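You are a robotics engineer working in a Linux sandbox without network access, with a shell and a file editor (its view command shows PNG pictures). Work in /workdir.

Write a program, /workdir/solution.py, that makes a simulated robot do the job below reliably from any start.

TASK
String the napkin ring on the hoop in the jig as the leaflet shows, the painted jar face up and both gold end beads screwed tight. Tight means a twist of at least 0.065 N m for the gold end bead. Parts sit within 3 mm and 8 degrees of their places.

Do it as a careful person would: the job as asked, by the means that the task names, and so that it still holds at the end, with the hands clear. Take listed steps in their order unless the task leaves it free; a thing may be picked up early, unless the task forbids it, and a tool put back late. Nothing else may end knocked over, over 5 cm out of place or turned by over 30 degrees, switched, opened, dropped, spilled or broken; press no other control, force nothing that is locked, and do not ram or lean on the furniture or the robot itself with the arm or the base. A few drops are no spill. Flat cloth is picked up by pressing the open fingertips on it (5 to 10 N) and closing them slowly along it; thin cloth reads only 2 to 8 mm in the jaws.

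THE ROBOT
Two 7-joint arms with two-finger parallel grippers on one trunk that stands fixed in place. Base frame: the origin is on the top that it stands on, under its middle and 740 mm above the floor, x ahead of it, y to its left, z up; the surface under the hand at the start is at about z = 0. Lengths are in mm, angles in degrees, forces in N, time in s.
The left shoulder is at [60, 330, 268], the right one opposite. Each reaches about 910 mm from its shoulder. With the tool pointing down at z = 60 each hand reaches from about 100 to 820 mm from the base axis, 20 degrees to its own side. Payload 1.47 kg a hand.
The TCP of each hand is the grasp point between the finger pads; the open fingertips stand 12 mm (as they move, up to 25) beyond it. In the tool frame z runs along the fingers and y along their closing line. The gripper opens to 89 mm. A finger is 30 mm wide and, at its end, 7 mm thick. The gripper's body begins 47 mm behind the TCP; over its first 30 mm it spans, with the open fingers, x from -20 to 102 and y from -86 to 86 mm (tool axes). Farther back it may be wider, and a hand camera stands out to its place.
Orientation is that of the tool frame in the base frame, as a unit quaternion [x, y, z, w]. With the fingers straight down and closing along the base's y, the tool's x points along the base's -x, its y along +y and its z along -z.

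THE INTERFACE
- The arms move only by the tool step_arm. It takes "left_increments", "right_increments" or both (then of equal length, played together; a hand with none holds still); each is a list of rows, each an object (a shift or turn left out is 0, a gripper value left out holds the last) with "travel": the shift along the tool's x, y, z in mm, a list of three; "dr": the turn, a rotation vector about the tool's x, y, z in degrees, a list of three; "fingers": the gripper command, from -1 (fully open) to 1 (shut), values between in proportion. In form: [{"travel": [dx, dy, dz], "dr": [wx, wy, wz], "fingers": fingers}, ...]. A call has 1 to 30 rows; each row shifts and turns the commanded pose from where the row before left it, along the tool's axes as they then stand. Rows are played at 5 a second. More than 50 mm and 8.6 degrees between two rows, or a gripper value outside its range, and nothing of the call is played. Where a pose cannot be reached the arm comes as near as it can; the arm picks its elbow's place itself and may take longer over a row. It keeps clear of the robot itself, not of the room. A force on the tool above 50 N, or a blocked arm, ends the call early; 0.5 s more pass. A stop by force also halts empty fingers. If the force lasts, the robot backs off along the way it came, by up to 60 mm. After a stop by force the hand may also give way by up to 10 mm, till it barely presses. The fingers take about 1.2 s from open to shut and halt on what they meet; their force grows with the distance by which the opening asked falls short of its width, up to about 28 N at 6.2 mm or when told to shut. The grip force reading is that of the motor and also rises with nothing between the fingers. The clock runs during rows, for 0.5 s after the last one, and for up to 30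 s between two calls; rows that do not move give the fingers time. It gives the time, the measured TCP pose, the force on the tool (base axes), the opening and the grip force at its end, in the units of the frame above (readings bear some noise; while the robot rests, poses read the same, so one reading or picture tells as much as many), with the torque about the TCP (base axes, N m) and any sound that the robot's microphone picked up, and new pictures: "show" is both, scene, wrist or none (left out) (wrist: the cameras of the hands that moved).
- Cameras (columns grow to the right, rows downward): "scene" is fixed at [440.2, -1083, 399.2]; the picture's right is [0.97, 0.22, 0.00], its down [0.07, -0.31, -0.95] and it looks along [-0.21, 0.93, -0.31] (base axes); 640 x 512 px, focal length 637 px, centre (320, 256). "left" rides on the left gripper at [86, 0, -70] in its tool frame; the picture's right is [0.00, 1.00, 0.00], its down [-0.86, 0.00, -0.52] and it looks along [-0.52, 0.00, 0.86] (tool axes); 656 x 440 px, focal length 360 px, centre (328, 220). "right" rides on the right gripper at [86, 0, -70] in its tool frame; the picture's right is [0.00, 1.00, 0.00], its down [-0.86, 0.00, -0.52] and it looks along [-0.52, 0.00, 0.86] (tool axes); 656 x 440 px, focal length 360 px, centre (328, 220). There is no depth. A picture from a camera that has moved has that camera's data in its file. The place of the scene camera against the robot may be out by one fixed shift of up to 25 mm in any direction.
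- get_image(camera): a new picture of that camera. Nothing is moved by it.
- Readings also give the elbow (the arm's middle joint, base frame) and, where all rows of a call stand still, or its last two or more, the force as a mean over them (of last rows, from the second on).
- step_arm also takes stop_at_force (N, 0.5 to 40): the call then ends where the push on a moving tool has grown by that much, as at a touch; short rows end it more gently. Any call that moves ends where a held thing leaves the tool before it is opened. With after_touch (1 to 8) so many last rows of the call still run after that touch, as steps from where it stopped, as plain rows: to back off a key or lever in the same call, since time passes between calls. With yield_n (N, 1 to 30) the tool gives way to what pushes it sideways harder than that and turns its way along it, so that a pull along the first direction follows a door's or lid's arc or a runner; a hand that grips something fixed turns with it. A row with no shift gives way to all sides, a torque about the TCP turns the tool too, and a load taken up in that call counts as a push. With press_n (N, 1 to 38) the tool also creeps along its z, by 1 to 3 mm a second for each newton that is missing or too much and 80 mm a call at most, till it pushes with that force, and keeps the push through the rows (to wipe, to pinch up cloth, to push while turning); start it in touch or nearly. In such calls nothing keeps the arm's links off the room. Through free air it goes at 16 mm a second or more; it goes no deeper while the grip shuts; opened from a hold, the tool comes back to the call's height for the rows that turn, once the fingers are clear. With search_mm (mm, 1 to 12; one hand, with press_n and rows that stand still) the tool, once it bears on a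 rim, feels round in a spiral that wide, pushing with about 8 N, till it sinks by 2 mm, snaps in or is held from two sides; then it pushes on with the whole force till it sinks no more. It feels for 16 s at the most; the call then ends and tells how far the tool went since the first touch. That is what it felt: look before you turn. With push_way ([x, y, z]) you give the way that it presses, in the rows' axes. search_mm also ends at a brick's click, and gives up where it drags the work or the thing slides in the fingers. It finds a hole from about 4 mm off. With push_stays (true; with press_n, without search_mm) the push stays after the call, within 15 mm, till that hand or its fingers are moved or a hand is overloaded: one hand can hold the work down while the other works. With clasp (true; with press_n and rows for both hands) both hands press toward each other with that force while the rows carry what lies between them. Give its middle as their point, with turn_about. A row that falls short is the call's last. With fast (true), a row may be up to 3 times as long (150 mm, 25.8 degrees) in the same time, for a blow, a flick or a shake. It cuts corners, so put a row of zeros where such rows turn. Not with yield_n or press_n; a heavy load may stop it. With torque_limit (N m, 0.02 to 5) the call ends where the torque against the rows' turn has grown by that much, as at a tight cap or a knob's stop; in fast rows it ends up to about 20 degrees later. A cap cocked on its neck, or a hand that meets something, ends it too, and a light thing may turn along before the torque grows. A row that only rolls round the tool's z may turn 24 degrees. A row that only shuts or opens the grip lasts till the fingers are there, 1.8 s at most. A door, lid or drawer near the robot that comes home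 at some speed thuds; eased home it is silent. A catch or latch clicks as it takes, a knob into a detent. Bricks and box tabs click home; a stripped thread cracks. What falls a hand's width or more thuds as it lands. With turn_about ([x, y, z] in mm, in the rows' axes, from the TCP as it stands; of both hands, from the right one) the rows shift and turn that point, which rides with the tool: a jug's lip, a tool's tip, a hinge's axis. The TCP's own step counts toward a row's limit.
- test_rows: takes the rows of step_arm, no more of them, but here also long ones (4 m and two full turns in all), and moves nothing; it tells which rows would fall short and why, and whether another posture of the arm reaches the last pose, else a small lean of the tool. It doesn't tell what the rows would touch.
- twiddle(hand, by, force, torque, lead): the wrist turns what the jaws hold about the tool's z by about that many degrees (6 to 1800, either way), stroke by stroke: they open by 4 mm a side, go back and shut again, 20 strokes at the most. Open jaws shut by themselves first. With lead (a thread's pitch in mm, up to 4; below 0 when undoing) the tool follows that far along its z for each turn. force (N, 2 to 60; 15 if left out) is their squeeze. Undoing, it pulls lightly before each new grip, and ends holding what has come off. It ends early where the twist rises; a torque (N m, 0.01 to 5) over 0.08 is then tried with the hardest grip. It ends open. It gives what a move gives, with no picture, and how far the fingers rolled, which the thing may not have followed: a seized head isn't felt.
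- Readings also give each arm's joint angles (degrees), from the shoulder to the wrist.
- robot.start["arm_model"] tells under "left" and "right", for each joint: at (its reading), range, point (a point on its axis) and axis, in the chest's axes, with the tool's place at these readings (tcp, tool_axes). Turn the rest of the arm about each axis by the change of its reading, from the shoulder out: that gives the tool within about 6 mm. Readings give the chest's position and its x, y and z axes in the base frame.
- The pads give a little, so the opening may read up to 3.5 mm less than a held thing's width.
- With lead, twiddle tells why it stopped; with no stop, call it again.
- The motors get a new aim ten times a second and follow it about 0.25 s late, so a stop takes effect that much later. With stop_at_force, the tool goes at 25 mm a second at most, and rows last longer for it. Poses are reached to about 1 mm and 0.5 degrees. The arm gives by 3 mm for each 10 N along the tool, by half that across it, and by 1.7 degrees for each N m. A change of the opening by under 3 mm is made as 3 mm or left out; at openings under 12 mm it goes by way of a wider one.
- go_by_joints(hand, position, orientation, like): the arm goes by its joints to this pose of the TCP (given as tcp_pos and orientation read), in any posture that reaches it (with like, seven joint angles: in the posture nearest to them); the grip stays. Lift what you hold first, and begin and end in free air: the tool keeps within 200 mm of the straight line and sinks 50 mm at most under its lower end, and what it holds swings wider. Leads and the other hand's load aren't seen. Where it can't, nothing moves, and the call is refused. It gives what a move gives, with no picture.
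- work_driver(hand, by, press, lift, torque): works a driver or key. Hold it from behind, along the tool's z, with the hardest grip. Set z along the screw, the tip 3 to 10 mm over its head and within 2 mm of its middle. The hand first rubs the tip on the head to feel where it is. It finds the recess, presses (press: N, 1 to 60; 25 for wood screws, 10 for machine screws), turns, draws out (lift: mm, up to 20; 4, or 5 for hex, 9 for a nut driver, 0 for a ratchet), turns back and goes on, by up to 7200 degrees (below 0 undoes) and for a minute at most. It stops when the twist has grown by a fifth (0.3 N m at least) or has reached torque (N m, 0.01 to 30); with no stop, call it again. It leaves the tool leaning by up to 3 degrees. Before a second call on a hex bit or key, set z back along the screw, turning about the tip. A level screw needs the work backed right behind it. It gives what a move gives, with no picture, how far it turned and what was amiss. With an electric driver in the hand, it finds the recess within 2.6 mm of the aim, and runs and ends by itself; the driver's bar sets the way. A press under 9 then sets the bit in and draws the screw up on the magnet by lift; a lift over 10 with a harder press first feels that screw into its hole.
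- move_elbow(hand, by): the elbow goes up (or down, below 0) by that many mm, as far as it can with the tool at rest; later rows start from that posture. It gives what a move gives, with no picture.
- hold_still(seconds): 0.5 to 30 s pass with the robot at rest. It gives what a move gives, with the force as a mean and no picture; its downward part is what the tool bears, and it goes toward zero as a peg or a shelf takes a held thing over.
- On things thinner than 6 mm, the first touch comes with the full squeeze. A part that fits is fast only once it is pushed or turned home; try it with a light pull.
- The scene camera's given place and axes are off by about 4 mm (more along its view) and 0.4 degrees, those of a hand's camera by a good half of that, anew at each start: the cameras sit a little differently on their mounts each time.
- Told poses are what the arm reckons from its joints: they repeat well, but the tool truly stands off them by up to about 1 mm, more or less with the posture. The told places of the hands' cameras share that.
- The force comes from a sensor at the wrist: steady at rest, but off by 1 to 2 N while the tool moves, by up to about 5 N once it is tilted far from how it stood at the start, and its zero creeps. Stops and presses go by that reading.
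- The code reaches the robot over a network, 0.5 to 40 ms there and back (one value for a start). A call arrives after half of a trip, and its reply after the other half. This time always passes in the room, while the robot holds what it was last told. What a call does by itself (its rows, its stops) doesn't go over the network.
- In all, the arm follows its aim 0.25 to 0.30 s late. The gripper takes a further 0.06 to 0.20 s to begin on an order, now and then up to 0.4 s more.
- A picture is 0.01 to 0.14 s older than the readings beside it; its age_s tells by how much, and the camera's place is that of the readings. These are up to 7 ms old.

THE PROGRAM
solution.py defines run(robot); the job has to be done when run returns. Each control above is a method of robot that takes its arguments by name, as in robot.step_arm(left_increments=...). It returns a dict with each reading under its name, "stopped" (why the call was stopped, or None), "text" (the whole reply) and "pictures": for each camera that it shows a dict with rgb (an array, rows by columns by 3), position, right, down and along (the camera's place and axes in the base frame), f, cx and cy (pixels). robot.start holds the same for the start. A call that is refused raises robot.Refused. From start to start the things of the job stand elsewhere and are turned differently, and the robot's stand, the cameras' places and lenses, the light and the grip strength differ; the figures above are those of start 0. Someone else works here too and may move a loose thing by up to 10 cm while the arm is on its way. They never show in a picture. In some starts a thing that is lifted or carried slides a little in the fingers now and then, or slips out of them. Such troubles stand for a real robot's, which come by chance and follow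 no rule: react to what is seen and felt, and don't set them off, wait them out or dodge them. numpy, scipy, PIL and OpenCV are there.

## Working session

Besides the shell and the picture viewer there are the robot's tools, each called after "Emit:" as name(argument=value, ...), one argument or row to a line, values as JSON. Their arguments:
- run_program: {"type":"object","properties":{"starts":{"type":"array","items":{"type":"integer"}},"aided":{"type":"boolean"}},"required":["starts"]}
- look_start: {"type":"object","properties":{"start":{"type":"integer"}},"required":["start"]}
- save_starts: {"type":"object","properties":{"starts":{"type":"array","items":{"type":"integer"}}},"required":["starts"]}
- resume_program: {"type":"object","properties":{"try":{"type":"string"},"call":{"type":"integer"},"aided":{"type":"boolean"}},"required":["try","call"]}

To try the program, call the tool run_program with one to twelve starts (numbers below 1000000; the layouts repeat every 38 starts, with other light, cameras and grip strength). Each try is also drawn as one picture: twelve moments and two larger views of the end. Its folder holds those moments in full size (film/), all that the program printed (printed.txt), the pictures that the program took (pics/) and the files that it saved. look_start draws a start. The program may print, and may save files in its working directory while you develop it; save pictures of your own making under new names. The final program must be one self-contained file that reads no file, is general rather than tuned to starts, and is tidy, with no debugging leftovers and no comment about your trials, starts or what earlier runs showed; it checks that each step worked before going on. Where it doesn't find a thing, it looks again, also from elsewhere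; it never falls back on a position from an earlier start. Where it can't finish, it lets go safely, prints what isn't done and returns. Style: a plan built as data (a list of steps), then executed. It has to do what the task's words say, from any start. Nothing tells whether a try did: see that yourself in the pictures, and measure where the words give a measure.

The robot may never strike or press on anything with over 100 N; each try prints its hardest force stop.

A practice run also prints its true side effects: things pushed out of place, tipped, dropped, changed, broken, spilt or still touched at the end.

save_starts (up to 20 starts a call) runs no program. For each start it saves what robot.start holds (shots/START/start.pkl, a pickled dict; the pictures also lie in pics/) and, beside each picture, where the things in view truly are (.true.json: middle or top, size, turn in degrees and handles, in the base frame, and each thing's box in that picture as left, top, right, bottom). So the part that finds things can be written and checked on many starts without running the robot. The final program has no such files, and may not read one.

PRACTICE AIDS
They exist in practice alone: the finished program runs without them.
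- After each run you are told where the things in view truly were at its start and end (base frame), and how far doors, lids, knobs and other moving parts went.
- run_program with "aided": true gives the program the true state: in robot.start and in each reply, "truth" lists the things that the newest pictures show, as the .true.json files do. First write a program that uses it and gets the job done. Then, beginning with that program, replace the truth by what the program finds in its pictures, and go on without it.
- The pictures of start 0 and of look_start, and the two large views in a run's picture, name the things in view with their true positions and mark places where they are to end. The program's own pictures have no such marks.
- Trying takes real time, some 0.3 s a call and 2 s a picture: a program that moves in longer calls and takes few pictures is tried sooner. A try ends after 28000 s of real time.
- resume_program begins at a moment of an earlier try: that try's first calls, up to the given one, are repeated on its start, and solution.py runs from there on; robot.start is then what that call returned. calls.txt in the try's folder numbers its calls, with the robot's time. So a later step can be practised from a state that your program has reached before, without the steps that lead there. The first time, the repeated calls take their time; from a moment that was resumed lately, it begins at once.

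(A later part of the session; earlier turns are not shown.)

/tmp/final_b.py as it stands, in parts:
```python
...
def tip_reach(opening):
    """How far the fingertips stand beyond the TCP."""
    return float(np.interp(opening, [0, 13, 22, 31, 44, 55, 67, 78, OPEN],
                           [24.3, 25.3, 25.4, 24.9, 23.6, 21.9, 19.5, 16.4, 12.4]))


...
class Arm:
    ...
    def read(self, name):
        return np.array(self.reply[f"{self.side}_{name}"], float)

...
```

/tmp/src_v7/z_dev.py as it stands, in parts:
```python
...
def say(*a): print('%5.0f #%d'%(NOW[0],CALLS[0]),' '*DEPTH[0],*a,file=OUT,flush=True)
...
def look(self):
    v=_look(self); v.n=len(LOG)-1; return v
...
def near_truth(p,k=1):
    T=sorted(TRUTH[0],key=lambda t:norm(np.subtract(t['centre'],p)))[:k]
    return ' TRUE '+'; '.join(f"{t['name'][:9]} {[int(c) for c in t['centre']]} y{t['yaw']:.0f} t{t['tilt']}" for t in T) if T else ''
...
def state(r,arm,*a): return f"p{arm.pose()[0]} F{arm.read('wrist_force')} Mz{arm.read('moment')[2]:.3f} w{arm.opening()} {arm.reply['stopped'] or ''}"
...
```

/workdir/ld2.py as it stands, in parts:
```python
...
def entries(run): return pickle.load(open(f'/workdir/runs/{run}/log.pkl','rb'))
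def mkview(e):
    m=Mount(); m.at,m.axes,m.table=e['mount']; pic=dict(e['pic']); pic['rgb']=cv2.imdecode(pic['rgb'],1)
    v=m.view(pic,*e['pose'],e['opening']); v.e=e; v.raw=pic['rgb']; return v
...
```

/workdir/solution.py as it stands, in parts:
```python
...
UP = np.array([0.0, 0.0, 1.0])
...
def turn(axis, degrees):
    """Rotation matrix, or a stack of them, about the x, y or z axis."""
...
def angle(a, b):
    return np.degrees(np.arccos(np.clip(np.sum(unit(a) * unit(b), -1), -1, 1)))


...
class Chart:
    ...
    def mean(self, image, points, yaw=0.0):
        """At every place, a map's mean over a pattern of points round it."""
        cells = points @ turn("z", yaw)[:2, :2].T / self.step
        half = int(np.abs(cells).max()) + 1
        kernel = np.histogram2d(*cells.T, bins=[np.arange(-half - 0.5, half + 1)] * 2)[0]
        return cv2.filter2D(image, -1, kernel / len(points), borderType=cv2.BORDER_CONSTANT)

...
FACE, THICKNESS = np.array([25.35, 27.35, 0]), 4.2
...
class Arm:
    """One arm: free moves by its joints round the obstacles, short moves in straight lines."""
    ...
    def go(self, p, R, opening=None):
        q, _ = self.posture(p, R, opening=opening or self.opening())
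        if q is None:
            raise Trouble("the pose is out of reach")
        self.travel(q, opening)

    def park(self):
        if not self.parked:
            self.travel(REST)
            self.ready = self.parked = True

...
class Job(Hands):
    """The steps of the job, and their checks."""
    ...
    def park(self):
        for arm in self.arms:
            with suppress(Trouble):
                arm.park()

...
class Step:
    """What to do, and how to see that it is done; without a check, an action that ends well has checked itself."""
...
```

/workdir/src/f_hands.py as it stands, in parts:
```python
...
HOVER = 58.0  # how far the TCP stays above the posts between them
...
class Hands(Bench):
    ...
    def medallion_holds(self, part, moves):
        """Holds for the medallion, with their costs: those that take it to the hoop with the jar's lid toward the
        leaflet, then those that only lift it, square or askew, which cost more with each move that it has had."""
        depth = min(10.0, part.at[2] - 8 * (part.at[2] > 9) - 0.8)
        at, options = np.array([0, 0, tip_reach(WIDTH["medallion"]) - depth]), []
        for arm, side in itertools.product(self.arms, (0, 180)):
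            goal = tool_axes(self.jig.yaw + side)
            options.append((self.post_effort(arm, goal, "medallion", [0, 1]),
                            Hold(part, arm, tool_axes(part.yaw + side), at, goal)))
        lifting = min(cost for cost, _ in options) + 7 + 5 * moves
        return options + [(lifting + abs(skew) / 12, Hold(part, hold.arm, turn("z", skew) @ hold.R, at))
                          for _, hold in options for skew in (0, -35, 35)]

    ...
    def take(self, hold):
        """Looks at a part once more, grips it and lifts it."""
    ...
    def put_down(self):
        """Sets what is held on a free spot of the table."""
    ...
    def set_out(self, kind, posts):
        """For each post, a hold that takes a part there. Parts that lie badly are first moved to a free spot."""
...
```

```bash
cd /workdir && for s in 49 2 16 58; do echo == $s; grep -v "survey" runs/044_start$s/dev.txt | cut -c1-230; done
```

```text
== 49
    0 #0  > get_ready 
   53 #51  > set_out  medallion (0)
   53 #51   > inspect_medallion  medallion[ 405. -372.   24.] yaw 116.0
   80 #61    = fit_medallion (v12 v13) [ 405. -375.   16.    0.    0.  116.] (8 8 16 12 12 100) -> ([ 404.68 -372.98   24.31    0.41    0.78  116.41] True)  TRUE jar medal [405, -373, 22] y-63 t0
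   80 #61   < inspect_medallion  -> True 
   80 #61   > take  Hold(medallion[ 404.7 -373.    24.3] yaw 296.4 right y151/l0 at[ 0.   0.  11.4] then 0.0 RESTAGE)
   89 #67    = fit_medallion (v14) [ 404.68 -372.98   24.31    0.      0.    296.41] (8 8 1 6 6 20) -> ([ 405.01 -372.91   25.01    0.84   -0.23  296.7 ] True)  TRUE jar medal [405, -373, 22] y-63 t0
   95 #69    = feel right [ 405.01 -372.91   36.39] -> False p[ 405.1 -372.9   36.4] F[ 0.2  0.3 -0.1] Mz0.000 w74.1 
   98 #71   < take  -> None p[ 404.5 -372.8   94.3] F[-0.1  0.3 -0.5] Mz0.000 w56.4  at[ 0.15  0.   11.49]
   98 #71   > put_down 
  114 #79    = feel right [156.15 150.     9.49] -> True p[155.6 150.2  22.3] F[ 0.2 -0.1  0.4] Mz-0.010 w56.4 stopped in row 22 (right hand): the force on the tool changed by as much as was asked; the commanded pose now lies on t
  118 #81   > inspect_medallion  medallion[156.  150.    4.2] yaw 180.0
  128 #89    = fit_medallion (v15 v16) [156.  151.5  16.    0.    0.  146. ] (8 8 16 12 12 100) -> ([155.82 150.72   4.83  -0.22  -0.43 145.22] True)  TRUE jar medal [156, 150, 2] y145 t0
  128 #89   < inspect_medallion  -> True 
  128 #89   > take  Hold(medallion[155.8 150.7   4.8] yaw 145.2 right y110/l0 at[ 0.   0.  17.3] then 0.0 RESTAGE)
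  133 #93    = fit_medallion (v17) [155.82 150.72   4.83   0.     0.   145.22] (8 8 1 6 6 20) -> ([155.71 150.6    4.33   0.44  -0.4  145.19] True)  TRUE jar medal [156, 150, 2] y145 t0
  138 #95    = feel right [155.71 150.6   21.68] -> False p[155.3 150.6  21.8] F[ 0.1  0.5 -0.3] Mz0.000 w74.1 
  143 #97   < take  -> None p[156.  150.6  80.3] F[ 0.3  0.5 -0.8] Mz0.000 w56.4  at[ 0.34 -0.   17.97]
  143 #97   > put_down 
  159 #103    = feel right [156.34 150.    15.97] -> True p[156.2 150.3  22.3] F[ 0.1  0.8 -0.1] Mz0.000 w56.4 stopped in row 30 (right hand): the force on the tool changed by as much as was asked; the commanded pose now lies on t
  162 #105   > inspect_medallion  medallion[156.  150.    4.2] yaw 180.0
  172 #113    = fit_medallion (v18 v19) [156. 150.  16.   0.   0.  36.] (8 8 16 12 12 100) -> ([155.85 150.01   4.55   0.24   0.25  35.08] True)  TRUE jar medal [156, 150, 2] y35 t0
  172 #113   < inspect_medallion  -> True 
  172 #113  < set_out  -> (Hold(medallion[155.8 150.    4.5] yaw 35.1 left y-145/l0 at[ 0.   0.  17.6] then 0.0 direct)) 
  172 #113  > take  Hold(medallion[155.8 150.    4.5] yaw 35.1 left y-145/l0 at[ 0.   0.  17.6] then 0.0 direct)
  204 #133   = fit_medallion (v20) [155.85 150.01   4.55   0.     0.    35.08] (8 8 1 6 6 20) -> ([156.09 149.72   5.58   0.02  -0.04  35.25] True)  TRUE jar medal [156, 150, 2] y35 t0
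  210 #135   = feel left [156.09 149.72  23.22] -> False p[156.2 149.4  23.7] F[-0.4  0.2  0.3] Mz0.000 w74.1 
  216 #138   !! take the fingers didn't close on the medallion part
  216 #138  > set_out  medallion (0)
  216 #138   > inspect_medallion  medallion[156.1 149.7   5.6] yaw 35.1
  230 #147    = fit_medallion (v21 v22) [150.09 158.72  16.     0.     0.    36.  ] (8 8 16 12 12 100) -> ([149.5  158.38   4.57  -0.7   -0.04  35.64] True)  TRUE jar medal [150, 159, 2] y35 t0
  230 #147   < inspect_medallion  -> True 
  230 #147   > take  Hold(medallion[149.5 158.4   4.6] yaw 35.6 right y1/l0 at[ 0.   0.  17.6] then 0.0 RESTAGE)
  258 #166    = fit_medallion (v23) [149.5  158.38   4.57   0.     0.    35.64] (8 8 1 6 6 20) -> ([148.12 158.45   4.06   0.38   0.43  35.23] True)  TRUE jar medal [150, 159, 2] y35 t0
  264 #168    = feel right [148.12 158.45  21.67] -> False p[148.1 157.8  21.4] F[ 0.   0.2 -0.5] Mz0.000 w74.1 
  268 #170   < take  -> None p[148.2 158.6  79.7] F[-0.1  0.3 -0.9] Mz-0.010 w56.4  at[ 0.27  0.   18.14]
  268 #170   > put_down 
  277 #173    = feel right [156.27 150.    16.14] -> True p[156.4 149.7  22.4] F[0.  0.  0.2] Mz-0.010 w56.4 stopped in row 30 (right hand): the force on the tool changed by as much as was asked; the commanded pose now lies on the
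  281 #175   > inspect_medallion  medallion[156.  150.    4.2] yaw 180.0
  290 #182    = fit_medallion (v24 v25) [159. 150.  16.   0.   0.  34.] (8 8 16 12 12 100) -> ([157.93 150.04   4.39  -1.59   0.58  35.55] True)  TRUE jar medal [158, 150, 2] y35 t0
  290 #182   < inspect_medallion  -> True 
  290 #182   > take  Hold(medallion[157.9 150.    4.4] yaw 35.6 right y1/l0 at[ 0.   0.  17.8] then 0.0 RESTAGE)
  298 #187    = fit_medallion (v26) [157.93 150.04   4.39   0.     0.    35.55] (8 8 1 6 6 20) -> ([157.18 149.72   5.33   0.57   0.77  34.61] True)  TRUE jar medal [158, 150, 2] y35 t0
  303 #189    = feel right [157.18 149.72  23.11] -> False p[157.3 149.7  22.9] F[ 0.1  0.3 -0.5] Mz0.000 w74.1 
  308 #191   < take  -> None p[156.8 149.   81.2] F[ 0.1  0.4 -0.8] Mz-0.010 w56.4  at[ 0.12 -0.   17.97]
  308 #191   > put_down 
  316 #194    = feel right [156.12 150.    15.97] -> True p[156.2 150.1  23.3] F[-0.1  0.3  0.3] Mz0.000 w56.4 stopped in row 29 (right hand): the force on the tool changed by as much as was asked; the commanded pose now lies on t
  320 #196   > inspect_medallion  medallion[156.  150.    4.2] yaw 180.0
  330 #205    = fit_medallion (v27 v28) [157.5 148.5  16.    0.    0.   34. ] (8 8 16 12 12 100) -> ([156.72 149.49   3.95   0.2   -0.11  34.4 ] True)  TRUE jar medal [157, 150, 2] y34 t0
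  330 #205   < inspect_medallion  -> True 
  330 #205  < set_out  -> (Hold(medallion[156.7 149.5   4. ] yaw 34.4 left y34/l0 at[ 0.   0.  18.2] then 0.0 direct)) 
  330 #205  > take  Hold(medallion[156.7 149.5   4. ] yaw 34.4 left y34/l0 at[ 0.   0.  18.2] then 0.0 direct)
  363 #225   = fit_medallion (v29) [156.72 149.49   3.95   0.     0.    34.4 ] (8 8 1 6 6 20) -> ([156.92 149.83   4.5    0.15   0.1   34.79] True)  TRUE jar medal [157, 150, 2] y34 t0
  369 #227   = feel left [156.92 149.83  22.73] -> False p[157.1 149.5  22.9] F[ 0.  -0.5  0.1] Mz0.010 w73.6 
  372 #229  < take  -> None p[157.  150.2  80.3] F[ 0.2 -0.2 -0.3] Mz0.000 w57.5  at[ 0.02  0.   18.4 ]
  372 #229  part yaw 34.400957643408226 R y34/l0 goal y-46/l0 jig 314.4
  383 #236   TRUE jar medal [237, -278, 119] y-46 t0
  383 #236  > put_down 
  395 #240   = feel left [ 300.02 -192.     16.4 ] -> True p[ 300.5 -192.4   23. ] F[-0.1 -0.3  0.8] Mz0.020 w57.5 stopped in row 30 (left hand): the force on the tool changed by as much as was asked; the commanded pose now lies o
  412 #249  END cpu 49 real 649 pics 31
== 2
    0 #0  > get_ready 
   58 #53  > set_out  medallion (0)
   58 #53   > inspect_medallion  medallion[ 552. -150.   24.] yaw 14.0
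   84 #62    = fit_medallion (v12 v13) [ 553.5 -151.5   16.     0.     0.    12. ] (8 8 16 12 12 100) -> ([ 550.78 -150.56   23.78   -0.42   -0.41   12.48] True)  TRUE jar medal [551, -150, 22] y13 t0
   84 #62   < inspect_medallion  -> True 
   84 #62   > take  Hold(medallion[ 550.8 -150.6   23.8] yaw 12.5 right y157/l0 at[ 0.   0.  11.4] then 0.0 RESTAGE)
   94 #68    = fit_medallion (v14) [ 550.78 -150.56   23.78    0.      0.     12.48] (8 8 1 6 6 20) -> ([ 550.5  -150.11   22.83    0.74    0.89   13.21] True)  TRUE jar medal [551, -150, 22] y13 t0
   99 #70    = feel right [ 550.5  -150.11   34.21] -> False p[ 550.5 -149.7   34. ] F[-0.1 -0.1  0.3] Mz0.000 w74.0 
  103 #72   < take  -> None p[ 549.4 -150.1   92.4] F[-0.1 -0.1 -0.1] Mz-0.010 w56.4  at[ 0.1   0.   11.57]
  103 #72   > put_down 
  117 #77    = feel right [174.1  150.     9.57] -> True p[174.4 150.2  21.8] F[ 0.  -0.2  0.7] Mz-0.010 w56.4 stopped in row 24 (right hand): the force on the tool changed by as much as was asked; the commanded pose now lies on t
  120 #79   > inspect_medallion  medallion[174.  150.    4.2] yaw 180.0
  130 #87    = fit_medallion (v15 v16) [174. 150.  16.   0.   0.  36.] (8 8 16 12 12 100) -> ([173.42 149.97   3.77  -0.52   0.52  36.04] True)  TRUE jar medal [173, 151, 2] y-144 t0
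  130 #87   < inspect_medallion  -> True 
  130 #87   > take  Hold(medallion[173.4 150.    3.8] yaw 216.0 right y-179/l0 at[ 0.   0.  18.4] then 0.0 RESTAGE)
  133 #90    = fit_medallion (v17) [173.42 149.97   3.77   0.     0.   216.04] (8 8 1 6 6 20) -> ([172.7  150.03   3.31   0.13  -1.   215.96] True)  TRUE jar medal [173, 151, 2] y-144 t0
  139 #92    = feel right [172.7  150.03  21.72] -> False p[173.4 150.   21.9] F[ 0.1 -0.1  0.2] Mz0.000 w74.0 
  143 #94   < take  -> None p[173.1 150.1  79.6] F[ 0.  -0.2 -0.1] Mz-0.010 w56.4  at[-0.7   0.   18.89]
  143 #94   > put_down 
  157 #99    = feel right [173.3  150.    16.89] -> True p[173.4 150.2  21.9] F[ 0.2 -0.2  0.5] Mz0.000 w56.4 stopped in row 30 (right hand): the force on the tool changed by as much as was asked; the commanded pose now lies on th
  161 #101   > inspect_medallion  medallion[174.  150.    4.2] yaw 180.0
  170 #109    = fit_medallion (v18 v19) [172.5 150.   16.    0.    0.   34. ] (8 8 16 12 12 100) -> ([172.96 150.02   3.51  -0.01   0.37  34.76] True)  TRUE jar medal [173, 151, 2] y35 t0
  170 #109   < inspect_medallion  -> True 
  170 #109  < set_out  -> (Hold(medallion[173.  150.    3.5] yaw 34.8 right y-145/l0 at[ 0.   0.  18.7] then 0.0 direct)) 
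  170 #109  > take  Hold(medallion[173.  150.    3.5] yaw 34.8 right y-145/l0 at[ 0.   0.  18.7] then 0.0 direct)
  174 #112   = fit_medallion (v20) [172.96 150.02   3.51   0.     0.    34.76] (8 8 1 6 6 20) -> ([173.14 150.51   4.43   0.21  -0.32  34.62] True)  TRUE jar medal [173, 151, 2] y35 t0
  180 #114   = feel right [173.14 150.51  23.1 ] -> False p[173.5 150.7  23.1] F[ 0.1 -0.3  0.4] Mz0.000 w74.0 
  187 #117   !! take the fingers didn't close on the medallion part
  187 #117  > set_out  medallion (0)
  187 #117   > inspect_medallion  medallion[173.1 150.5   4.4] yaw 34.8
  197 #125    = fit_medallion (v21 v22) [168.64 158.01  16.     0.     0.    34.  ] (8 8 16 12 12 100) -> ([168.01 158.48   3.74  -0.03   0.12  34.81] True)  TRUE jar medal [168, 159, 2] y35 t0
  197 #125   < inspect_medallion  -> True 
  197 #125   > take  Hold(medallion[168.  158.5   3.7] yaw 34.8 right y-0/l0 at[ 0.   0.  18.4] then 0.0 RESTAGE)
  204 #129    = fit_medallion (v23) [168.01 158.48   3.74   0.     0.    34.81] (8 8 1 6 6 20) -> ([167.95 158.39   3.99   0.33   0.52  34.51] True)  TRUE jar medal [168, 159, 2] y35 t0
  210 #131    = feel right [167.95 158.39  22.42] -> False p[168.6 158.1  21.7] F[-0.1 -0.6  0.6] Mz-0.010 w74.4 
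  213 #133   < take  -> None p[167.6 158.1  79.8] F[-0.1 -0.4  0.1] Mz-0.030 w56.4  at[ 0.65  0.   18.01]
  213 #133   > put_down 
  222 #136    = feel right [174.65 150.    16.01] -> True p[175.  150.   21.9] F[ 0.  -0.1  0.5] Mz0.000 w56.4 stopped in row 30 (right hand): the force on the tool changed by as much as was asked; the commanded pose now lies on t
  226 #138   > inspect_medallion  medallion[174.  150.    4.2] yaw 180.0
  236 #146    = fit_medallion (v24 v25) [174. 150.  16.   0.   0.  34.] (8 8 16 12 12 100) -> ([174.44 149.94   3.94  -0.73   0.36  34.88] True)  TRUE jar medal [174, 151, 2] y35 t0
  236 #146   < inspect_medallion  -> True 
  236 #146   > take  Hold(medallion[174.4 149.9   3.9] yaw 34.9 right y-0/l0 at[ 0.   0.  18.2] then 0.0 RESTAGE)
  245 #151    = fit_medallion (v26) [174.44 149.94   3.94   0.     0.    34.88] (8 8 1 6 6 20) -> ([174.83 149.76   3.58   0.17   0.11  34.63] True)  TRUE jar medal [174, 151, 2] y35 t0
  250 #153    = feel right [174.83 149.76  21.81] -> False p[174.7 149.9  21.4] F[ 0.1 -0.5  0.5] Mz0.000 w74.0 
  255 #155   < take  -> None p[174.8 149.9  79.6] F[ 0.2 -0.5  0.2] Mz-0.020 w56.4  at[-0.03 -0.   18.12]
  255 #155   > put_down 
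  263 #158    = feel right [173.97 150.    16.12] -> True p[173.9 149.9  21.6] F[ 0.3 -0.3  0.5] Mz0.000 w56.4 stopped in row 30 (right hand): the force on the tool changed by as much as was asked; the commanded pose now lies on t
  267 #160   > inspect_medallion  medallion[174.  150.    4.2] yaw 180.0
  277 #168    = fit_medallion (v27 v28) [174. 150.  16.   0.   0.  34.] (8 8 16 12 12 100) -> ([173.73 149.76   4.14   0.53   0.3   35.68] True)  TRUE jar medal [173, 151, 2] y36 t0
  277 #168   < inspect_medallion  -> True 
  277 #168  < set_out  -> (Hold(medallion[173.7 149.8   4.1] yaw 35.7 right y36/l0 at[ 0.  0. 18.] then 0.0 direct)) 
  277 #168  > take  Hold(medallion[173.7 149.8   4.1] yaw 35.7 right y36/l0 at[ 0.  0. 18.] then 0.0 direct)
  286 #174   = fit_medallion (v29) [173.73 149.76   4.14   0.     0.    35.68] (8 8 1 6 6 20) -> ([173.45 149.76   3.99  -0.13   0.36  35.35] True)  TRUE jar medal [173, 151, 2] y36 t0
  292 #176   = feel right [173.45 149.76  22.04] -> False p[173.1 149.7  21.7] F[ 0.1 -0.7  0.4] Mz0.000 w74.0 
  296 #178  < take  -> None p[174.2 149.8  80.1] F[ 0.2 -0.5  0. ] Mz-0.010 w57.6  at[-0.32 -0.   18.01]
  296 #178  part yaw 35.680799790800855 R y36/l0 goal y1/l0 jig 1.1999999999999997
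  298 #181   TRUE jar medal [466, -78, 119] y2 t0
  298 #181  > put_down 
  312 #186   = feel right [173.68 150.    16.01] -> True p[173.6 150.2  22.1] F[ 0.1 -0.7  0.8] Mz-0.010 w57.6 stopped in row 30 (right hand): the force on the tool changed by as much as was asked; the commanded pose now lies on t
  326 #195  END cpu 32 real 537 pics 31
== 16
    0 #0  > get_ready 
   59 #53  > set_out  medallion (0)
   59 #53   > inspect_medallion  medallion[123. 102.  13.] yaw 24.0
   80 #61    = fit_medallion (v12 v13) [127.5  99.   16.    0.    0.   22. ] (8 8 16 12 12 100) -> ([127.64  99.28  23.9   -0.79  -0.    22.01] True)  TRUE jar medal [128, 100, 22] y-158 t0
   80 #61   < inspect_medallion  -> True 
   80 #61   > take  Hold(medallion[127.6  99.3  23.9] yaw 202.0 right y-123/l0 at[ 0.   0.  11.4] then 0.0 RESTAGE)
   88 #66    = fit_medallion (v14) [127.64  99.28  23.9    0.     0.   202.01] (8 8 1 6 6 20) -> ([127.47  98.49  23.01   0.06  -0.35 201.97] True)  TRUE jar medal [128, 100, 22] y-158 t0
   94 #68    = feel right [127.47  98.49  34.39] -> False p[127.2  98.7  34.4] F[-0.2  0.  -0.5] Mz0.000 w74.1 
   98 #70   < take  -> None p[127.8  98.5  92.5] F[-0.1  0.2 -0.3] Mz-0.010 w56.2  at[ 0.05  0.   11.59]
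   98 #70   > put_down 
  102 #72       ## go_by_joints stopped (right hand): the held thing left the tool; the commanded pose is now the measured one ['stopped (right hand): the held thing left the tool; the commanded pose is now the measured one']
  102 #72    !! put_down the arm was held up (stopped (right hand): the held thing left the tool; the commanded pose is now the measured one)
  102 #72   !! set_out the arm was held up (stopped (right hand): the held thing left the tool; the commanded pose is now the measured one)
  106 #74  > set_out  medallion (0)
  148 #114   > inspect_medallion  medallion[ 186. -102.    4.] yaw 86.0
  170 #122    = fit_medallion (v27 v28) [ 187.5 -100.5   16.     0.     0.    86. ] (8 8 16 12 12 100) -> ([186.49 -99.83   4.14  -0.59  -0.12  85.94] True)  TRUE jar medal [186, -100, 2] y86 t0
  170 #122   < inspect_medallion  -> True 
  170 #122   > take  Hold(medallion[186.5 -99.8   4.1] yaw 85.9 left y51/l0 at[ 0.  0. 18.] then 0.0 RESTAGE)
  173 #125    = fit_medallion (v29) [186.49 -99.83   4.14   0.     0.    85.94] (8 8 1 6 6 20) -> ([ 186.56 -100.13    4.81    0.76   -0.     85.65] True)  TRUE jar medal [186, -100, 2] y86 t0
  179 #127    = feel left [ 186.56 -100.13   22.86] -> False p[ 186.5 -100.3   23.1] F[-0.3  0.1  0.1] Mz0.000 w74.1 
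  181 #128       ## step_arm stopped in row 1 (left hand): the held thing left the tool; the commanded pose is now the measured one ['stopped in row 1 (left hand): the held thing left the tool; the commanded pose is now the measur
  185 #130    !! take the fingers didn't close on the medallion part
  185 #130   !! set_out the fingers didn't close on the medallion part
  196 #137  END cpu 33 real 369 pics 30
== 58
    0 #0  > get_ready 
   65 #55  > set_out  medallion (0)
   65 #55   > inspect_medallion  medallion[369. 135.  24.] yaw 4.0
   91 #65    = fit_medallion (v12 v13) [370.5 136.5  16.    0.    0.    2. ] (8 8 16 12 12 100) -> ([368.63 135.07  23.63  -0.41  -0.01   2.86] True)  TRUE jar medal [369, 135, 22] y-177 t0
   91 #65   < inspect_medallion  -> True 
   91 #65   > take  Hold(medallion[368.6 135.1  23.6] yaw 182.9 left y148/l0 at[ 0.   0.  11.4] then 0.0 RESTAGE)
  113 #79    = fit_medallion (v14) [368.63 135.07  23.63   0.     0.   182.86] (8 8 1 6 6 20) -> ([368.56 134.64  24.52   0.68   0.01 182.92] True)  TRUE jar medal [369, 135, 22] y-177 t0
  119 #81    = feel left [368.56 134.64  35.9 ] -> False p[368.5 135.2  35.8] F[-0.3 -0.3 -0.1] Mz-0.020 w74.1 
  123 #83   < take  -> None p[368.7 135.7  94.7] F[0.2 0.2 0. ] Mz-0.020 w56.4  at[ 0.4   0.   11.68]
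  123 #83   > put_down 
  130 #87       ## step_arm stopped in row 5 (left hand): the held thing left the tool; the commanded pose is now the measured one ['stopped in row 5 (left hand): the held thing left the tool; the commanded pose is now the measure
  130 #87    !! put_down the hand was held up (stopped in row 5 (left hand): the held thing left the tool; the commanded pose is now the measured one)
  130 #87   !! set_out the hand was held up (stopped in row 5 (left hand): the held thing left the tool; the commanded pose is now the measured one)
  133 #89  > set_out  medallion (0)
  181 #131   > inspect_medallion  medallion[534. 291.  13.] yaw 86.0
  216 #147    = fit_medallion (v27 v28) [534.  295.5  16.    0.    0.   82. ] (8 8 16 12 12 100) -> ([534.48 295.66   4.2   -0.92  -0.13  82.88] True)  TRUE jar medal [535, 296, 2] y83 t0
  216 #147   < inspect_medallion  -> True 
  216 #147   > take  Hold(medallion[534.5 295.7   4.2] yaw 82.9 left y48/l0 at[ 0.  0. 18.] then 0.0 RESTAGE)
  219 #150    = fit_medallion (v29) [534.48 295.66   4.2    0.     0.    82.88] (8 8 1 6 6 20) -> ([534.18 295.74   4.52  -0.42  -0.45  83.  ] True)  TRUE jar medal [535, 296, 2] y83 t0
  225 #152    = feel left [534.18 295.74  22.51] -> False p[534.1 295.5  22.6] F[-0.2  0.2 -0.1] Mz-0.020 w73.5 
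  230 #154   < take  -> None p[534.  295.9  81.4] F[-0.2  0.  -0.8] Mz-0.020 w56.4  at[-0.23  0.   18.28]
  230 #154   > put_down 
  242 #158    = feel left [227.77 -30.    16.28] -> True p[228.1 -29.4  22.7] F[-0.3 -0.3  0.4] Mz-0.020 w56.4 stopped in row 29 (left hand): the force on the tool changed by as much as was asked; the commanded pose now lies on th
  247 #160   > inspect_medallion  medallion[228.  -30.    4.2] yaw 180.0
  258 #168    = fit_medallion (v30 v31) [229.5 -30.   16.    0.    0.   34. ] (8 8 16 12 12 100) -> ([228.55 -29.32   4.12  -0.23   0.03  34.91] True)  TRUE jar medal [229, -29, 2] y35 t0
  258 #168   < inspect_medallion  -> True 
  258 #168   > take  Hold(medallion[228.5 -29.3   4.1] yaw 34.9 left y-0/l0 at[ 0.   0.  18.1] then 0.0 RESTAGE)
  268 #174    = fit_medallion (v32) [228.55 -29.32   4.12   0.     0.    34.91] (8 8 1 6 6 20) -> ([228.75 -29.19   4.22   0.68  -0.55  34.9 ] True)  TRUE jar medal [229, -29, 2] y35 t0
  274 #176    = feel left [228.75 -29.19  22.28] -> False p[228.4 -29.4  22.8] F[ 0.1 -0.3  0. ] Mz-0.020 w74.1 
  278 #178   < take  -> None p[228.6 -29.5  80.5] F[-0.2 -0.1 -0.3] Mz-0.020 w56.4  at[-0.45  0.   18.58]
  278 #178   > put_down 
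  289 #182    = feel left [227.55 -30.    16.58] -> True p[228.1 -30.4  22.8] F[-0.3 -0.2  0.2] Mz-0.020 w56.4 stopped in row 30 (left hand): the force on the tool changed by as much as was asked; the commanded pose now lies on th
  293 #184   > inspect_medallion  medallion[228.  -30.    4.2] yaw 180.0
  304 #192    = fit_medallion (v33 v34) [228. -30.  16.   0.   0.  34.] (8 8 16 12 12 100) -> ([228.18 -30.32   4.5   -0.3   -0.15  34.53] True)  TRUE jar medal [228, -30, 2] y34 t0
  304 #192   < inspect_medallion  -> True 
  304 #192  < set_out  -> (Hold(medallion[228.2 -30.3   4.5] yaw 34.5 left y35/l0 at[ 0.   0.  17.7] then 0.0 direct)) 
  304 #192  > take  Hold(medallion[228.2 -30.3   4.5] yaw 34.5 left y35/l0 at[ 0.   0.  17.7] then 0.0 direct)
  312 #197   = fit_medallion (v35) [228.18 -30.32   4.5    0.     0.    34.53] (8 8 1 6 6 20) -> ([228.   -30.08   5.03  -0.18   0.52  34.59] True)  TRUE jar medal [228, -30, 2] y34 t0
  318 #199   = feel left [228.   -30.08  22.71] -> False p[227.9 -30.4  23.1] F[ 0.  -0.2 -0.1] Mz-0.010 w74.1 
  322 #201  < take  -> None p[227.9 -29.9  81.2] F[-0.4  0.  -0.3] Mz-0.010 w57.7  at[-0.27  0.   18.27]
  322 #201  part yaw 34.53115004645769 R y35/l0 goal y179/l0 jig 178.8
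  326 #204   TRUE jar medal [534, 78, 118] y178 t0
  326 #204  > put_down 
  340 #209   = feel left [227.73 -30.    16.27] -> True p[227.6 -30.2  23.3] F[0.  0.  0.7] Mz0.000 w57.7 stopped in row 30 (left hand): the force on the tool changed by as much as was asked; the commanded pose now lies on the row
  351 #216  END cpu 38 real 558 pics 37
```

```bash
cd /workdir && grep -l . runs/0[2-4]*/dev.txt | while read f; do n=$(grep -c "left the tool\|slipped\|slid" $f); [ $n -gt 0 ] && echo $f $n $(grep "left the tool\|slipped\|slid" $f | head -1 | cut -c1-130); done; echo; grep -h -A4 "> take  Hold(medallion" runs/0[23]*/dev.txt runs/041*/dev.txt | grep "feel\|< take\|!! take" | grep -A1 "feel .*  *2[0-4]\.[0-9]* *\]" | cut -c1-150; python - <<'EOF'
exec(open('/workdir/ld2.py').read())
E=entries('044_start49'); F=entries('044_start16')
cv2.imwrite('/tmp/a.png',np.vstack([np.hstack([mkview(E[k]).raw[...,::-1] for k in (20,30)]),np.hstack([mkview(F[k]).raw[...,::-1] for k in (14,29)])]))
print([tip_reach(w) for w in (74,64,57.6)])
EOF
```

```text
runs/022_start42/dev.txt 9 476 #249 !! thread the white part has slipped in the fingers
runs/022_start58/dev.txt 2 321 #166 !! put_down the blue part has slipped in the fingers
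runs/029_start42/dev.txt 2 1036 #658 ## go_by_joints stopped (left hand): the held thing left the tool; the commanded pose is now the measured one ['st
runs/029_start63/dev.txt 3 736 #460 !! thread the white bead has slid in the fingers
runs/035_start42/dev.txt 3 473 #310 ## go_by_joints stopped (right hand): the held thing left the tool; the commanded pose is now the measured one ['
runs/035_start68/dev.txt 1 499 #318 !! thread the white part has slipped in the fingers
runs/038_start16/dev.txt 1 861 #524 !! thread the gold bead has slid too far in the fingers
runs/041_start382/dev.txt 5 400 #256 !! thread the white part has slipped in the fingers
runs/044_start16/dev.txt 4 102 #72 ## go_by_joints stopped (right hand): the held thing left the tool; the commanded pose is now the measured one ['s
runs/044_start58/dev.txt 3 130 #87 ## step_arm stopped in row 5 (left hand): the held thing left the tool; the commanded pose is now the measured one

  876 #541    = feel left [ 335.35 -192.32   21.67] -> False p[ 334.9 -192.1   21.6] F[ 0.6 -0.4  0.1] Mz0.000 w74.3 
  880 #543   < take  -> None p[ 335.3 -192.5   79.7] F[ 0.7 -0.8 -0.3] Mz-0.020 w57.5  at[ 0.02 -0.   17.31]
--
 1060 #656    = feel left [337.38 168.    21.77] -> False p[337.6 167.9  21.9] F[-0.9  0.  -0.1] Mz0.010 w73.6 
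 1064 #658   < take  -> None p[337.1 168.   80.2] F[-0.4  0.4 -0.4] Mz0.000 w57.6  at[-0.29 -0.   17.39]
--
  618 #404    = feel left [478.29 238.79  21.76] -> False p[478.1 238.7  21.6] F[0.2 0.6 0.1] Mz0.040 w73.7 
  622 #406   < take  -> None p[477.9 239.1  79.8] F[0.1 0.3 0. ] Mz0.040 w57.7  at[ 0.16 -0.   17.89]
--
  657 #415    = feel left [226.92 -84.32  21.83] -> False p[226.5 -84.6  22.1] F[ 0.2 -0.3 -0.4] Mz0.000 w74.0 
  662 #417   < take  -> None p[227.  -83.6  79.6] F[ 0.2 -0.3 -0.5] Mz0.000 w57.6  at[ 0.35 -0.   17.94]
[17.527272727272727, 20.1, 21.38]
```

View /tmp/a.png

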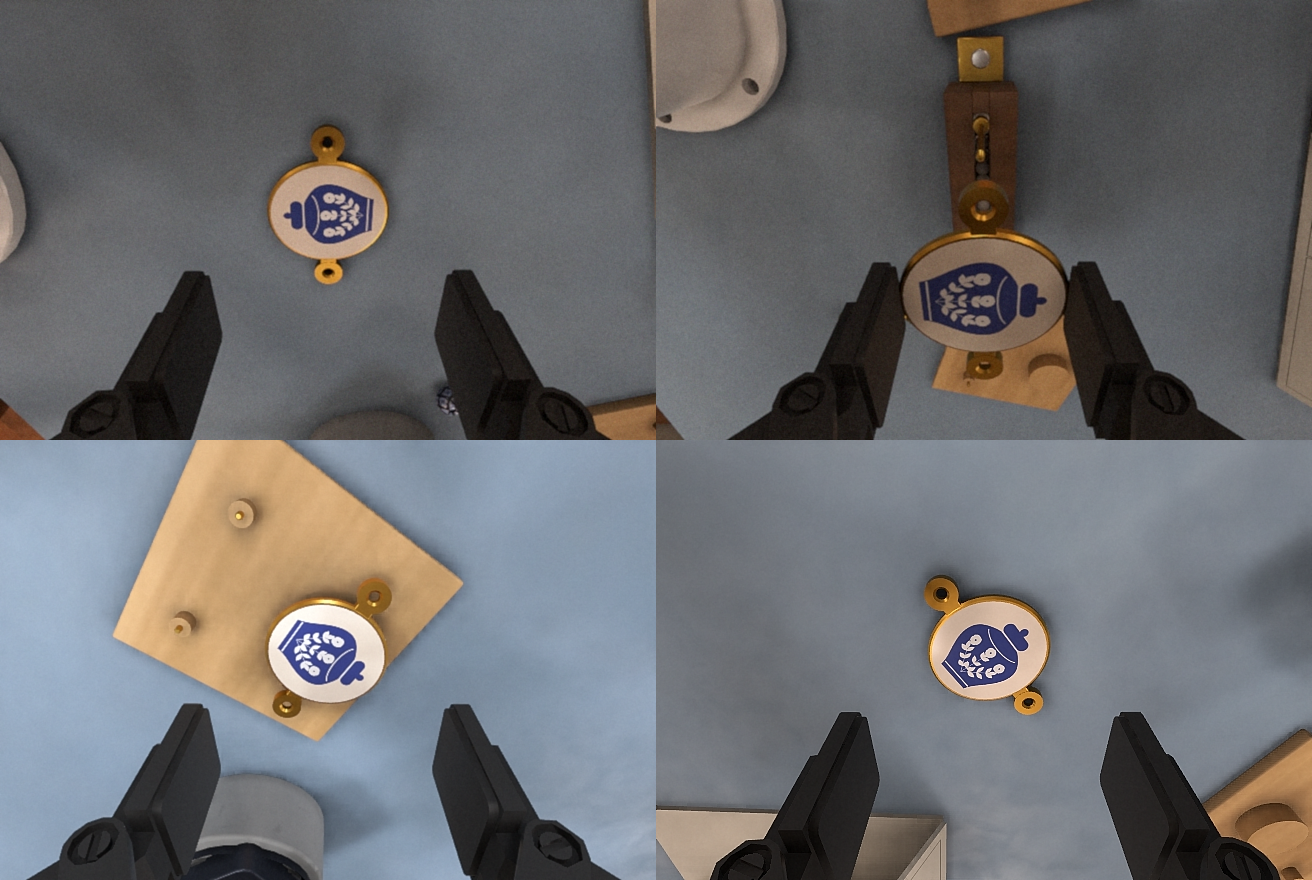

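```bash
cd /workdir && python - <<'EOF'
p='/workdir/src/f_hands.py'; s=open(p).read()
s=s.replace('''        depth = min(10.0, part.at[2] - 8 * (part.at[2] > 9) - 0.8)
''','''        depth = 10.0 if part.at[2] > 17 else THICKNESS + 1.2  # off its stand, the tips close along what it lies on
''')
s=s.replace('lifting + abs(skew) / 12','lifting + abs(skew) / 3')
open(p,'w').write(s)
EOF
cat > src/x11.py <<'EOF'

_mh=Job.medallion_holds
COUNT=[0]
def mh(self,part,moves):
    o=_mh(self,part,moves); n=COUNT[0]; COUNT[0]+=1
    skewed=lambda x:30<angle(x[1].R[:,0],turn('z',part.yaw)[:,0])%90<60
    if n<4: o=[x for x in o[4:] if skewed(x)==(n%2==1)]
    return o
Job.medallion_holds=mh
_f=Arm.fingers
def f(s,w):
    _f(s,w)
    if w==0: say('   closed',state(None,s))
Arm.fingers=f
def final(job):
    hold,=job.set_out('medallion',[0]); job.take(hold)
    job.hold.arm.go(job.tips.mean(0)+HOVER*UP,hold.goal); v=job.hold.arm.look(); say(near_truth(job.tips.mean(0)+50*UP),'jig',job.jig.yaw)
    job.put_down(); job.park()
PLAN=PLAN[:2]+[Step('grip test',final)]
TRIES=3
EOF
./mk.sh && awk 'length>120' solution.py; python -c "import solution" && ./mk.sh z_dev.py x11.py
```

```text
(no output)
```

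Emit:
run_program(
  starts=[49,2,16,58],
  aided=true,
)

```text
start 49: the program ran to its end; ended at 338 s after 201 calls; force stops 0; side effects: none; picture: runs/045_start49/film.png
truly, at the start (base frame, mm): white bead middle [108.0, -164.0, 16.0], turned 59.0 degrees; blue bead middle [32.0, -203.0, 8.0], turned -57.0 degrees; blue bead middle [87.0, 4.0, 8.0], turned -74.0 degrees; white bead middle [194.0, -166.0, 22.0], turned -34.0 degrees; jar medallion middle [405.0, -373.0, 22.0], turned -63.0 degrees; gold end bead middle [249.0, -447.0, 6.0], turned 87.0 degrees; gold end bead middle [284.0, -406.0, 6.0], turned -47.0 degrees; napkin ring leaflet middle [439.0, -65.0, 133.0], turned -28.0 degrees; pink bead middle [152.0, -138.0, 22.0], turned -34.0 degrees; brass hoop middle [237.0, -279.0, 46.0], turned -45.0 degrees; pink bead middle [164.0, -209.0, 22.0], turned -34.0 degrees; bead board middle [138.0, -160.0, 12.0], turned -34.0 degrees
truly, at the end (base frame, mm): white bead middle [108.0, -164.0, 16.0], turned 59.0 degrees; blue bead middle [32.0, -203.0, 8.0], turned -57.0 degrees; blue bead middle [87.0, 4.0, 8.0], turned -74.0 degrees; white bead middle [194.0, -166.0, 22.0], turned -34.0 degrees; jar medallion middle [300.0, -192.0, 2.0], turned -179.0 degrees; gold end bead middle [249.0, -447.0, 6.0], turned 87.0 degrees; gold end bead middle [284.0, -406.0, 6.0], turned -47.0 degrees
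The napkin ring is strung and both end beads are tight.

start 2: the program ran to its end; ended at 304 s after 182 calls; force stops 0; side effects: none; picture: runs/045_start2/film.png
truly, at the start (base frame, mm): white bead middle [270.0, -167.0, 22.0], turned 1.0 degrees; blue bead middle [320.0, -166.0, 22.0], turned 1.0 degrees; blue bead middle [206.0, 12.0, 8.0], turned -143.0 degrees; white bead middle [625.0, 52.0, 8.0], turned 2.0 degrees; jar medallion middle [551.0, -150.0, 22.0], turned 13.0 degrees; gold end bead middle [525.0, 13.0, 6.0], turned -110.0 degrees; gold end bead middle [530.0, -244.0, 14.0], turned 129.0 degrees; brass hoop middle [465.0, -80.0, 46.0], turned 0.0 degrees; napkin ring leaflet middle [560.0, 213.0, 133.0], turned 10.0 degrees; pink bead middle [319.0, -114.0, 22.0], turned 1.0 degrees; pink bead middle [370.0, -165.0, 22.0], turned 1.0 degrees; medallion board middle [558.0, -176.0, 10.0], turned 13.0 degrees; bead board middle [320.0, -140.0, 12.0], turned 1.0 degrees
truly, at the end (base frame, mm): white bead middle [270.0, -167.0, 22.0], turned 1.0 degrees; blue bead middle [320.0, -166.0, 22.0], turned 1.0 degrees; blue bead middle [206.0, 12.0, 8.0], turned -143.0 degrees; white bead middle [625.0, 52.0, 8.0], turned 2.0 degrees; jar medallion middle [174.0, 151.0, 2.0], turned 180.0 degrees; gold end bead middle [525.0, 13.0, 6.0], turned -110.0 degrees; gold end bead middle [530.0, -244.0, 14.0], turned 129.0 degrees
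The napkin ring is strung and both end beads are tight.

start 16: the program ran to its end; ended at 314 s after 189 calls; force stops 0; side effects: none; picture: runs/045_start16/film.png
truly, at the start (base frame, mm): white bead middle [477.0, 425.0, 8.0], turned 31.0 degrees; blue bead middle [348.0, 426.0, 22.0], turned -149.0 degrees; blue bead middle [507.0, 316.0, 8.0], turned 43.0 degrees; white bead middle [380.0, 248.0, 8.0], turned 84.0 degrees; gold end bead middle [325.0, 287.0, 6.0], turned 26.0 degrees; napkin ring leaflet middle [497.0, 69.0, 133.0], turned -133.0 degrees; brass hoop middle [251.0, 223.0, 46.0], turned -135.0 degrees; pink bead middle [305.0, 401.0, 22.0], turned -149.0 degrees; pink bead middle [374.0, 381.0, 22.0], turned -149.0 degrees; bead board middle [361.0, 404.0, 12.0], turned -149.0 degrees; medallion board middle [118.0, 125.0, 10.0], turned -158.0 degrees
truly, at the end (base frame, mm): white bead middle [477.0, 425.0, 8.0], turned 31.0 degrees; blue bead middle [348.0, 426.0, 22.0], turned -149.0 degrees; blue bead middle [507.0, 316.0, 8.0], turned 43.0 degrees; white bead middle [380.0, 248.0, 8.0], turned 84.0 degrees; jar medallion middle [176.0, -119.0, 2.0], turned 171.0 degrees; gold end bead middle [325.0, 287.0, 6.0], turned 26.0 degrees; gold end bead middle [191.0, 317.0, 6.0], turned 137.0 degrees
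The napkin ring is strung and both end beads are tight.

start 58: the program ran to its end; ended at 330 s after 191 calls; force stops 0; side effects: none; picture: runs/045_start58/film.png
truly, at the start (base frame, mm): white bead middle [743.0, 199.0, 22.0], turned -159.0 degrees; blue bead middle [683.0, 202.0, 16.0], turned -30.0 degrees; blue bead middle [811.0, 134.0, 8.0], turned -19.0 degrees; white bead middle [548.0, -11.0, 8.0], turned -130.0 degrees; jar medallion middle [369.0, 135.0, 22.0], turned -177.0 degrees; gold end bead middle [631.0, 24.0, 6.0], turned 65.0 degrees; gold end bead middle [259.0, 154.0, 6.0], turned 89.0 degrees; napkin ring leaflet middle [571.0, -171.0, 133.0], turned -174.0 degrees; brass hoop middle [535.0, 80.0, 46.0], turned 180.0 degrees; medallion board middle [367.0, 162.0, 10.0], turned -177.0 degrees; pink bead middle [650.0, 163.0, 22.0], turned -159.0 degrees; pink bead middle [715.0, 133.0, 22.0], turned -159.0 degrees; bead board middle [706.0, 157.0, 12.0], turned -159.0 degrees
truly, at the end (base frame, mm): white bead middle [743.0, 199.0, 22.0], turned -159.0 degrees; blue bead middle [683.0, 202.0, 16.0], turned -30.0 degrees; blue bead middle [811.0, 134.0, 8.0], turned -19.0 degrees; white bead middle [548.0, -11.0, 8.0], turned -130.0 degrees; jar medallion middle [534.0, 294.0, 2.0], turned 30.0 degrees; gold end bead middle [631.0, 24.0, 6.0], turned 65.0 degrees; gold end bead middle [259.0, 154.0, 6.0], turned 89.0 degrees
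The napkin ring is strung and both end beads are tight.
```

```bash
cd /workdir && for s in 49 2 16 58; do echo == $s; grep "> take\|closed\|!!\|##\|jig \|END" runs/045_start$s/dev.txt | grep -v survey | cut -c1-170; done
```

```text
== 49
   82 #61   > take  Hold(medallion[ 405.3 -372.6   22.7] yaw 296.4 right y-64/l0 at[ 0.   0.  11.4] then 0.0 RESTAGE)
  103 #72       closed p[ 405.2 -373.5   35.2] F[0.1 0.5 0. ] Mz0.000 w57.5 
  135 #91   > take  Hold(medallion[155.4 149.7   4.5] yaw -0.1 right y-35/l0 at[ 0.  0. 16.] then 0.0 RESTAGE)
  149 #98       closed p[155.7 150.4  22.1] F[ 0.2  0.6 -0.1] Mz0.000 w56.4 
  175 #112   > take  Hold(medallion[156.2 150.2   4.6] yaw 35.3 right y35/l0 at[ 0.  0. 16.] then 0.0 RESTAGE)
  191 #120       closed p[155.9 150.2  22. ] F[-0.4  0.2  2.3] Mz0.010 w57.5 
  214 #133   > take  Hold(medallion[156.  149.5   5.2] yaw 0.2 right y-35/l0 at[ 0.  0. 16.] then 0.0 RESTAGE)
  229 #140       closed p[155.6 150.7  22.2] F[-0.4 -0.7  2.2] Mz0.000 w56.4 
  253 #154  > take  Hold(medallion[155.7 149.8   4.2] yaw 35.0 left y-145/l0 at[ 0.  0. 16.] then 0.0 direct)
  296 #178      closed p[156.7 148.6  21.7] F[-0.1  0.9  7.9] Mz0.000 w57.5 
  307 #186   TRUE jar medal [238, -279, 119] y-45 t0 jig 314.4
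  338 #201  END cpu 36 real 426 pics 28
== 2
   84 #62   > take  Hold(medallion[ 550.9 -150.7   23.6] yaw 12.9 right y-167/l0 at[ 0.   0.  11.4] then 0.0 RESTAGE)
  101 #71       closed p[ 551.1 -150.7   36.6] F[-0.1 -0.1  0.5] Mz0.010 w57.6 
  132 #89   > take  Hold(medallion[173.4 150.1   4.1] yaw 180.1 right y145/l0 at[ 0.  0. 16.] then 0.0 RESTAGE)
  143 #95       closed p[173.5 149.9  21.4] F[-0.1 -0.8  3. ] Mz0.000 w56.4 
  173 #112   > take  Hold(medallion[174.1 149.7   3.5] yaw 34.8 right y35/l0 at[ 0.  0. 16.] then 0.0 RESTAGE)
  190 #121       closed p[174.1 149.9  21.4] F[-0.1 -1.5  2.9] Mz-0.010 w57.6 
  216 #135   > take  Hold(medallion[174.3 150.4   4.3] yaw 0.3 right y-35/l0 at[ 0.  0. 16.] then 0.0 RESTAGE)
  231 #143       closed p[173.8 150.5  21.6] F[-0.1 -0.5  0.9] Mz0.000 w56.4 
  255 #157  > take  Hold(medallion[173.8 150.1   3.8] yaw 35.1 right y-145/l0 at[ 0.  0. 16.] then 0.0 direct)
  266 #163      closed p[173.4 150.8  21.4] F[ 0.2 -1.4  3. ] Mz0.000 w57.6 
  273 #168   TRUE jar medal [464, -77, 119] y1 t0 jig 1.1999999999999997
  304 #182  END cpu 26 real 369 pics 28
== 16
   79 #61   > take  Hold(medallion[127.4  99.4  23.9] yaw 202.2 right y-158/l0 at[ 0.   0.  11.4] then 0.0 RESTAGE)
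   95 #69       closed p[127.6  99.6  35.8] F[-0.3 -0.4  0.1] Mz0.000 w57.8 
  123 #85   > take  Hold(medallion[ 318.4 -263.4    3.9] yaw 63.0 left y28/l0 at[ 0.  0. 16.] then 0.0 RESTAGE)
  155 #103       closed p[ 319.2 -263.9   22. ] F[-0.1 -0.2  2.3] Mz0.010 w56.2 
  182 #118   > take  Hold(medallion[ 174.7 -120.4    4.5] yaw 40.8 left y41/l0 at[ 0.  0. 16.] then 0.0 RESTAGE)
  197 #126       closed p[ 174.6 -121.4   22. ] F[-0.2  0.1  0.3] Mz0.000 w57.8 
  222 #140   > take  Hold(medallion[ 174.8 -120.1    4.8] yaw -0.0 left y-35/l0 at[ 0.  0. 16.] then 0.0 RESTAGE)
  240 #149       closed p[ 174.8 -120.4   22.1] F[0.  0.  0.2] Mz0.010 w56.2 
  265 #163  > take  Hold(medallion[ 174.3 -120.3    4.8] yaw 35.0 left y-145/l0 at[ 0.  0. 16.] then 0.0 direct)
  276 #169      closed p[ 175.  -120.3   22. ] F[-0.3  0.2  0.2] Mz0.000 w57.8 
  286 #175   TRUE jar medal [250, 223, 119] y-140 t0 jig 224.4
  314 #189  END cpu 28 real 378 pics 28
== 58
   89 #65   > take  Hold(medallion[368.6 135.   23.8] yaw 182.9 right y-177/l0 at[ 0.   0.  11.4] then 0.0 RESTAGE)
  105 #73       closed p[368.5 134.6  36.3] F[ 0.2  0.3 -0.1] Mz-0.010 w57.7 
  135 #89   > take  Hold(medallion[228.  -11.4   4.2] yaw -0.0 left y35/l0 at[ 0.  0. 16.] then 0.0 RESTAGE)
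  167 #106       closed p[227.7 -11.8  22.1] F[-0.4  1.2  2.8] Mz0.000 w56.4 
  196 #123   > take  Hold(medallion[534.1 294.3   4.2] yaw -4.9 left y175/l0 at[ 0.  0. 16.] then 0.0 RESTAGE)
  208 #129       closed p[534.8 293.4  21.9] F[-0.7 -0.1  2.3] Mz-0.020 w57.7 
  237 #144   > take  Hold(medallion[534.1 294.2   4.3] yaw 209.8 left y175/l0 at[ 0.  0. 16.] then 0.0 RESTAGE)
  250 #150       closed p[535.1 293.2  22.3] F[-1.2 -1.3  3.6] Mz0.030 w56.4 
  279 #166  > take  Hold(medallion[533.4 293.    4.4] yaw 64.9 left y65/l0 at[ 0.  0. 16.] then 0.0 direct)
  295 #174      closed p[534.3 293.6  21.9] F[0.1 0.7 3.7] Mz-0.040 w57.7 
  303 #179   TRUE jar medal [535, 77, 119] y179 t0 jig 178.8
  330 #191  END cpu 26 real 395 pics 28
```

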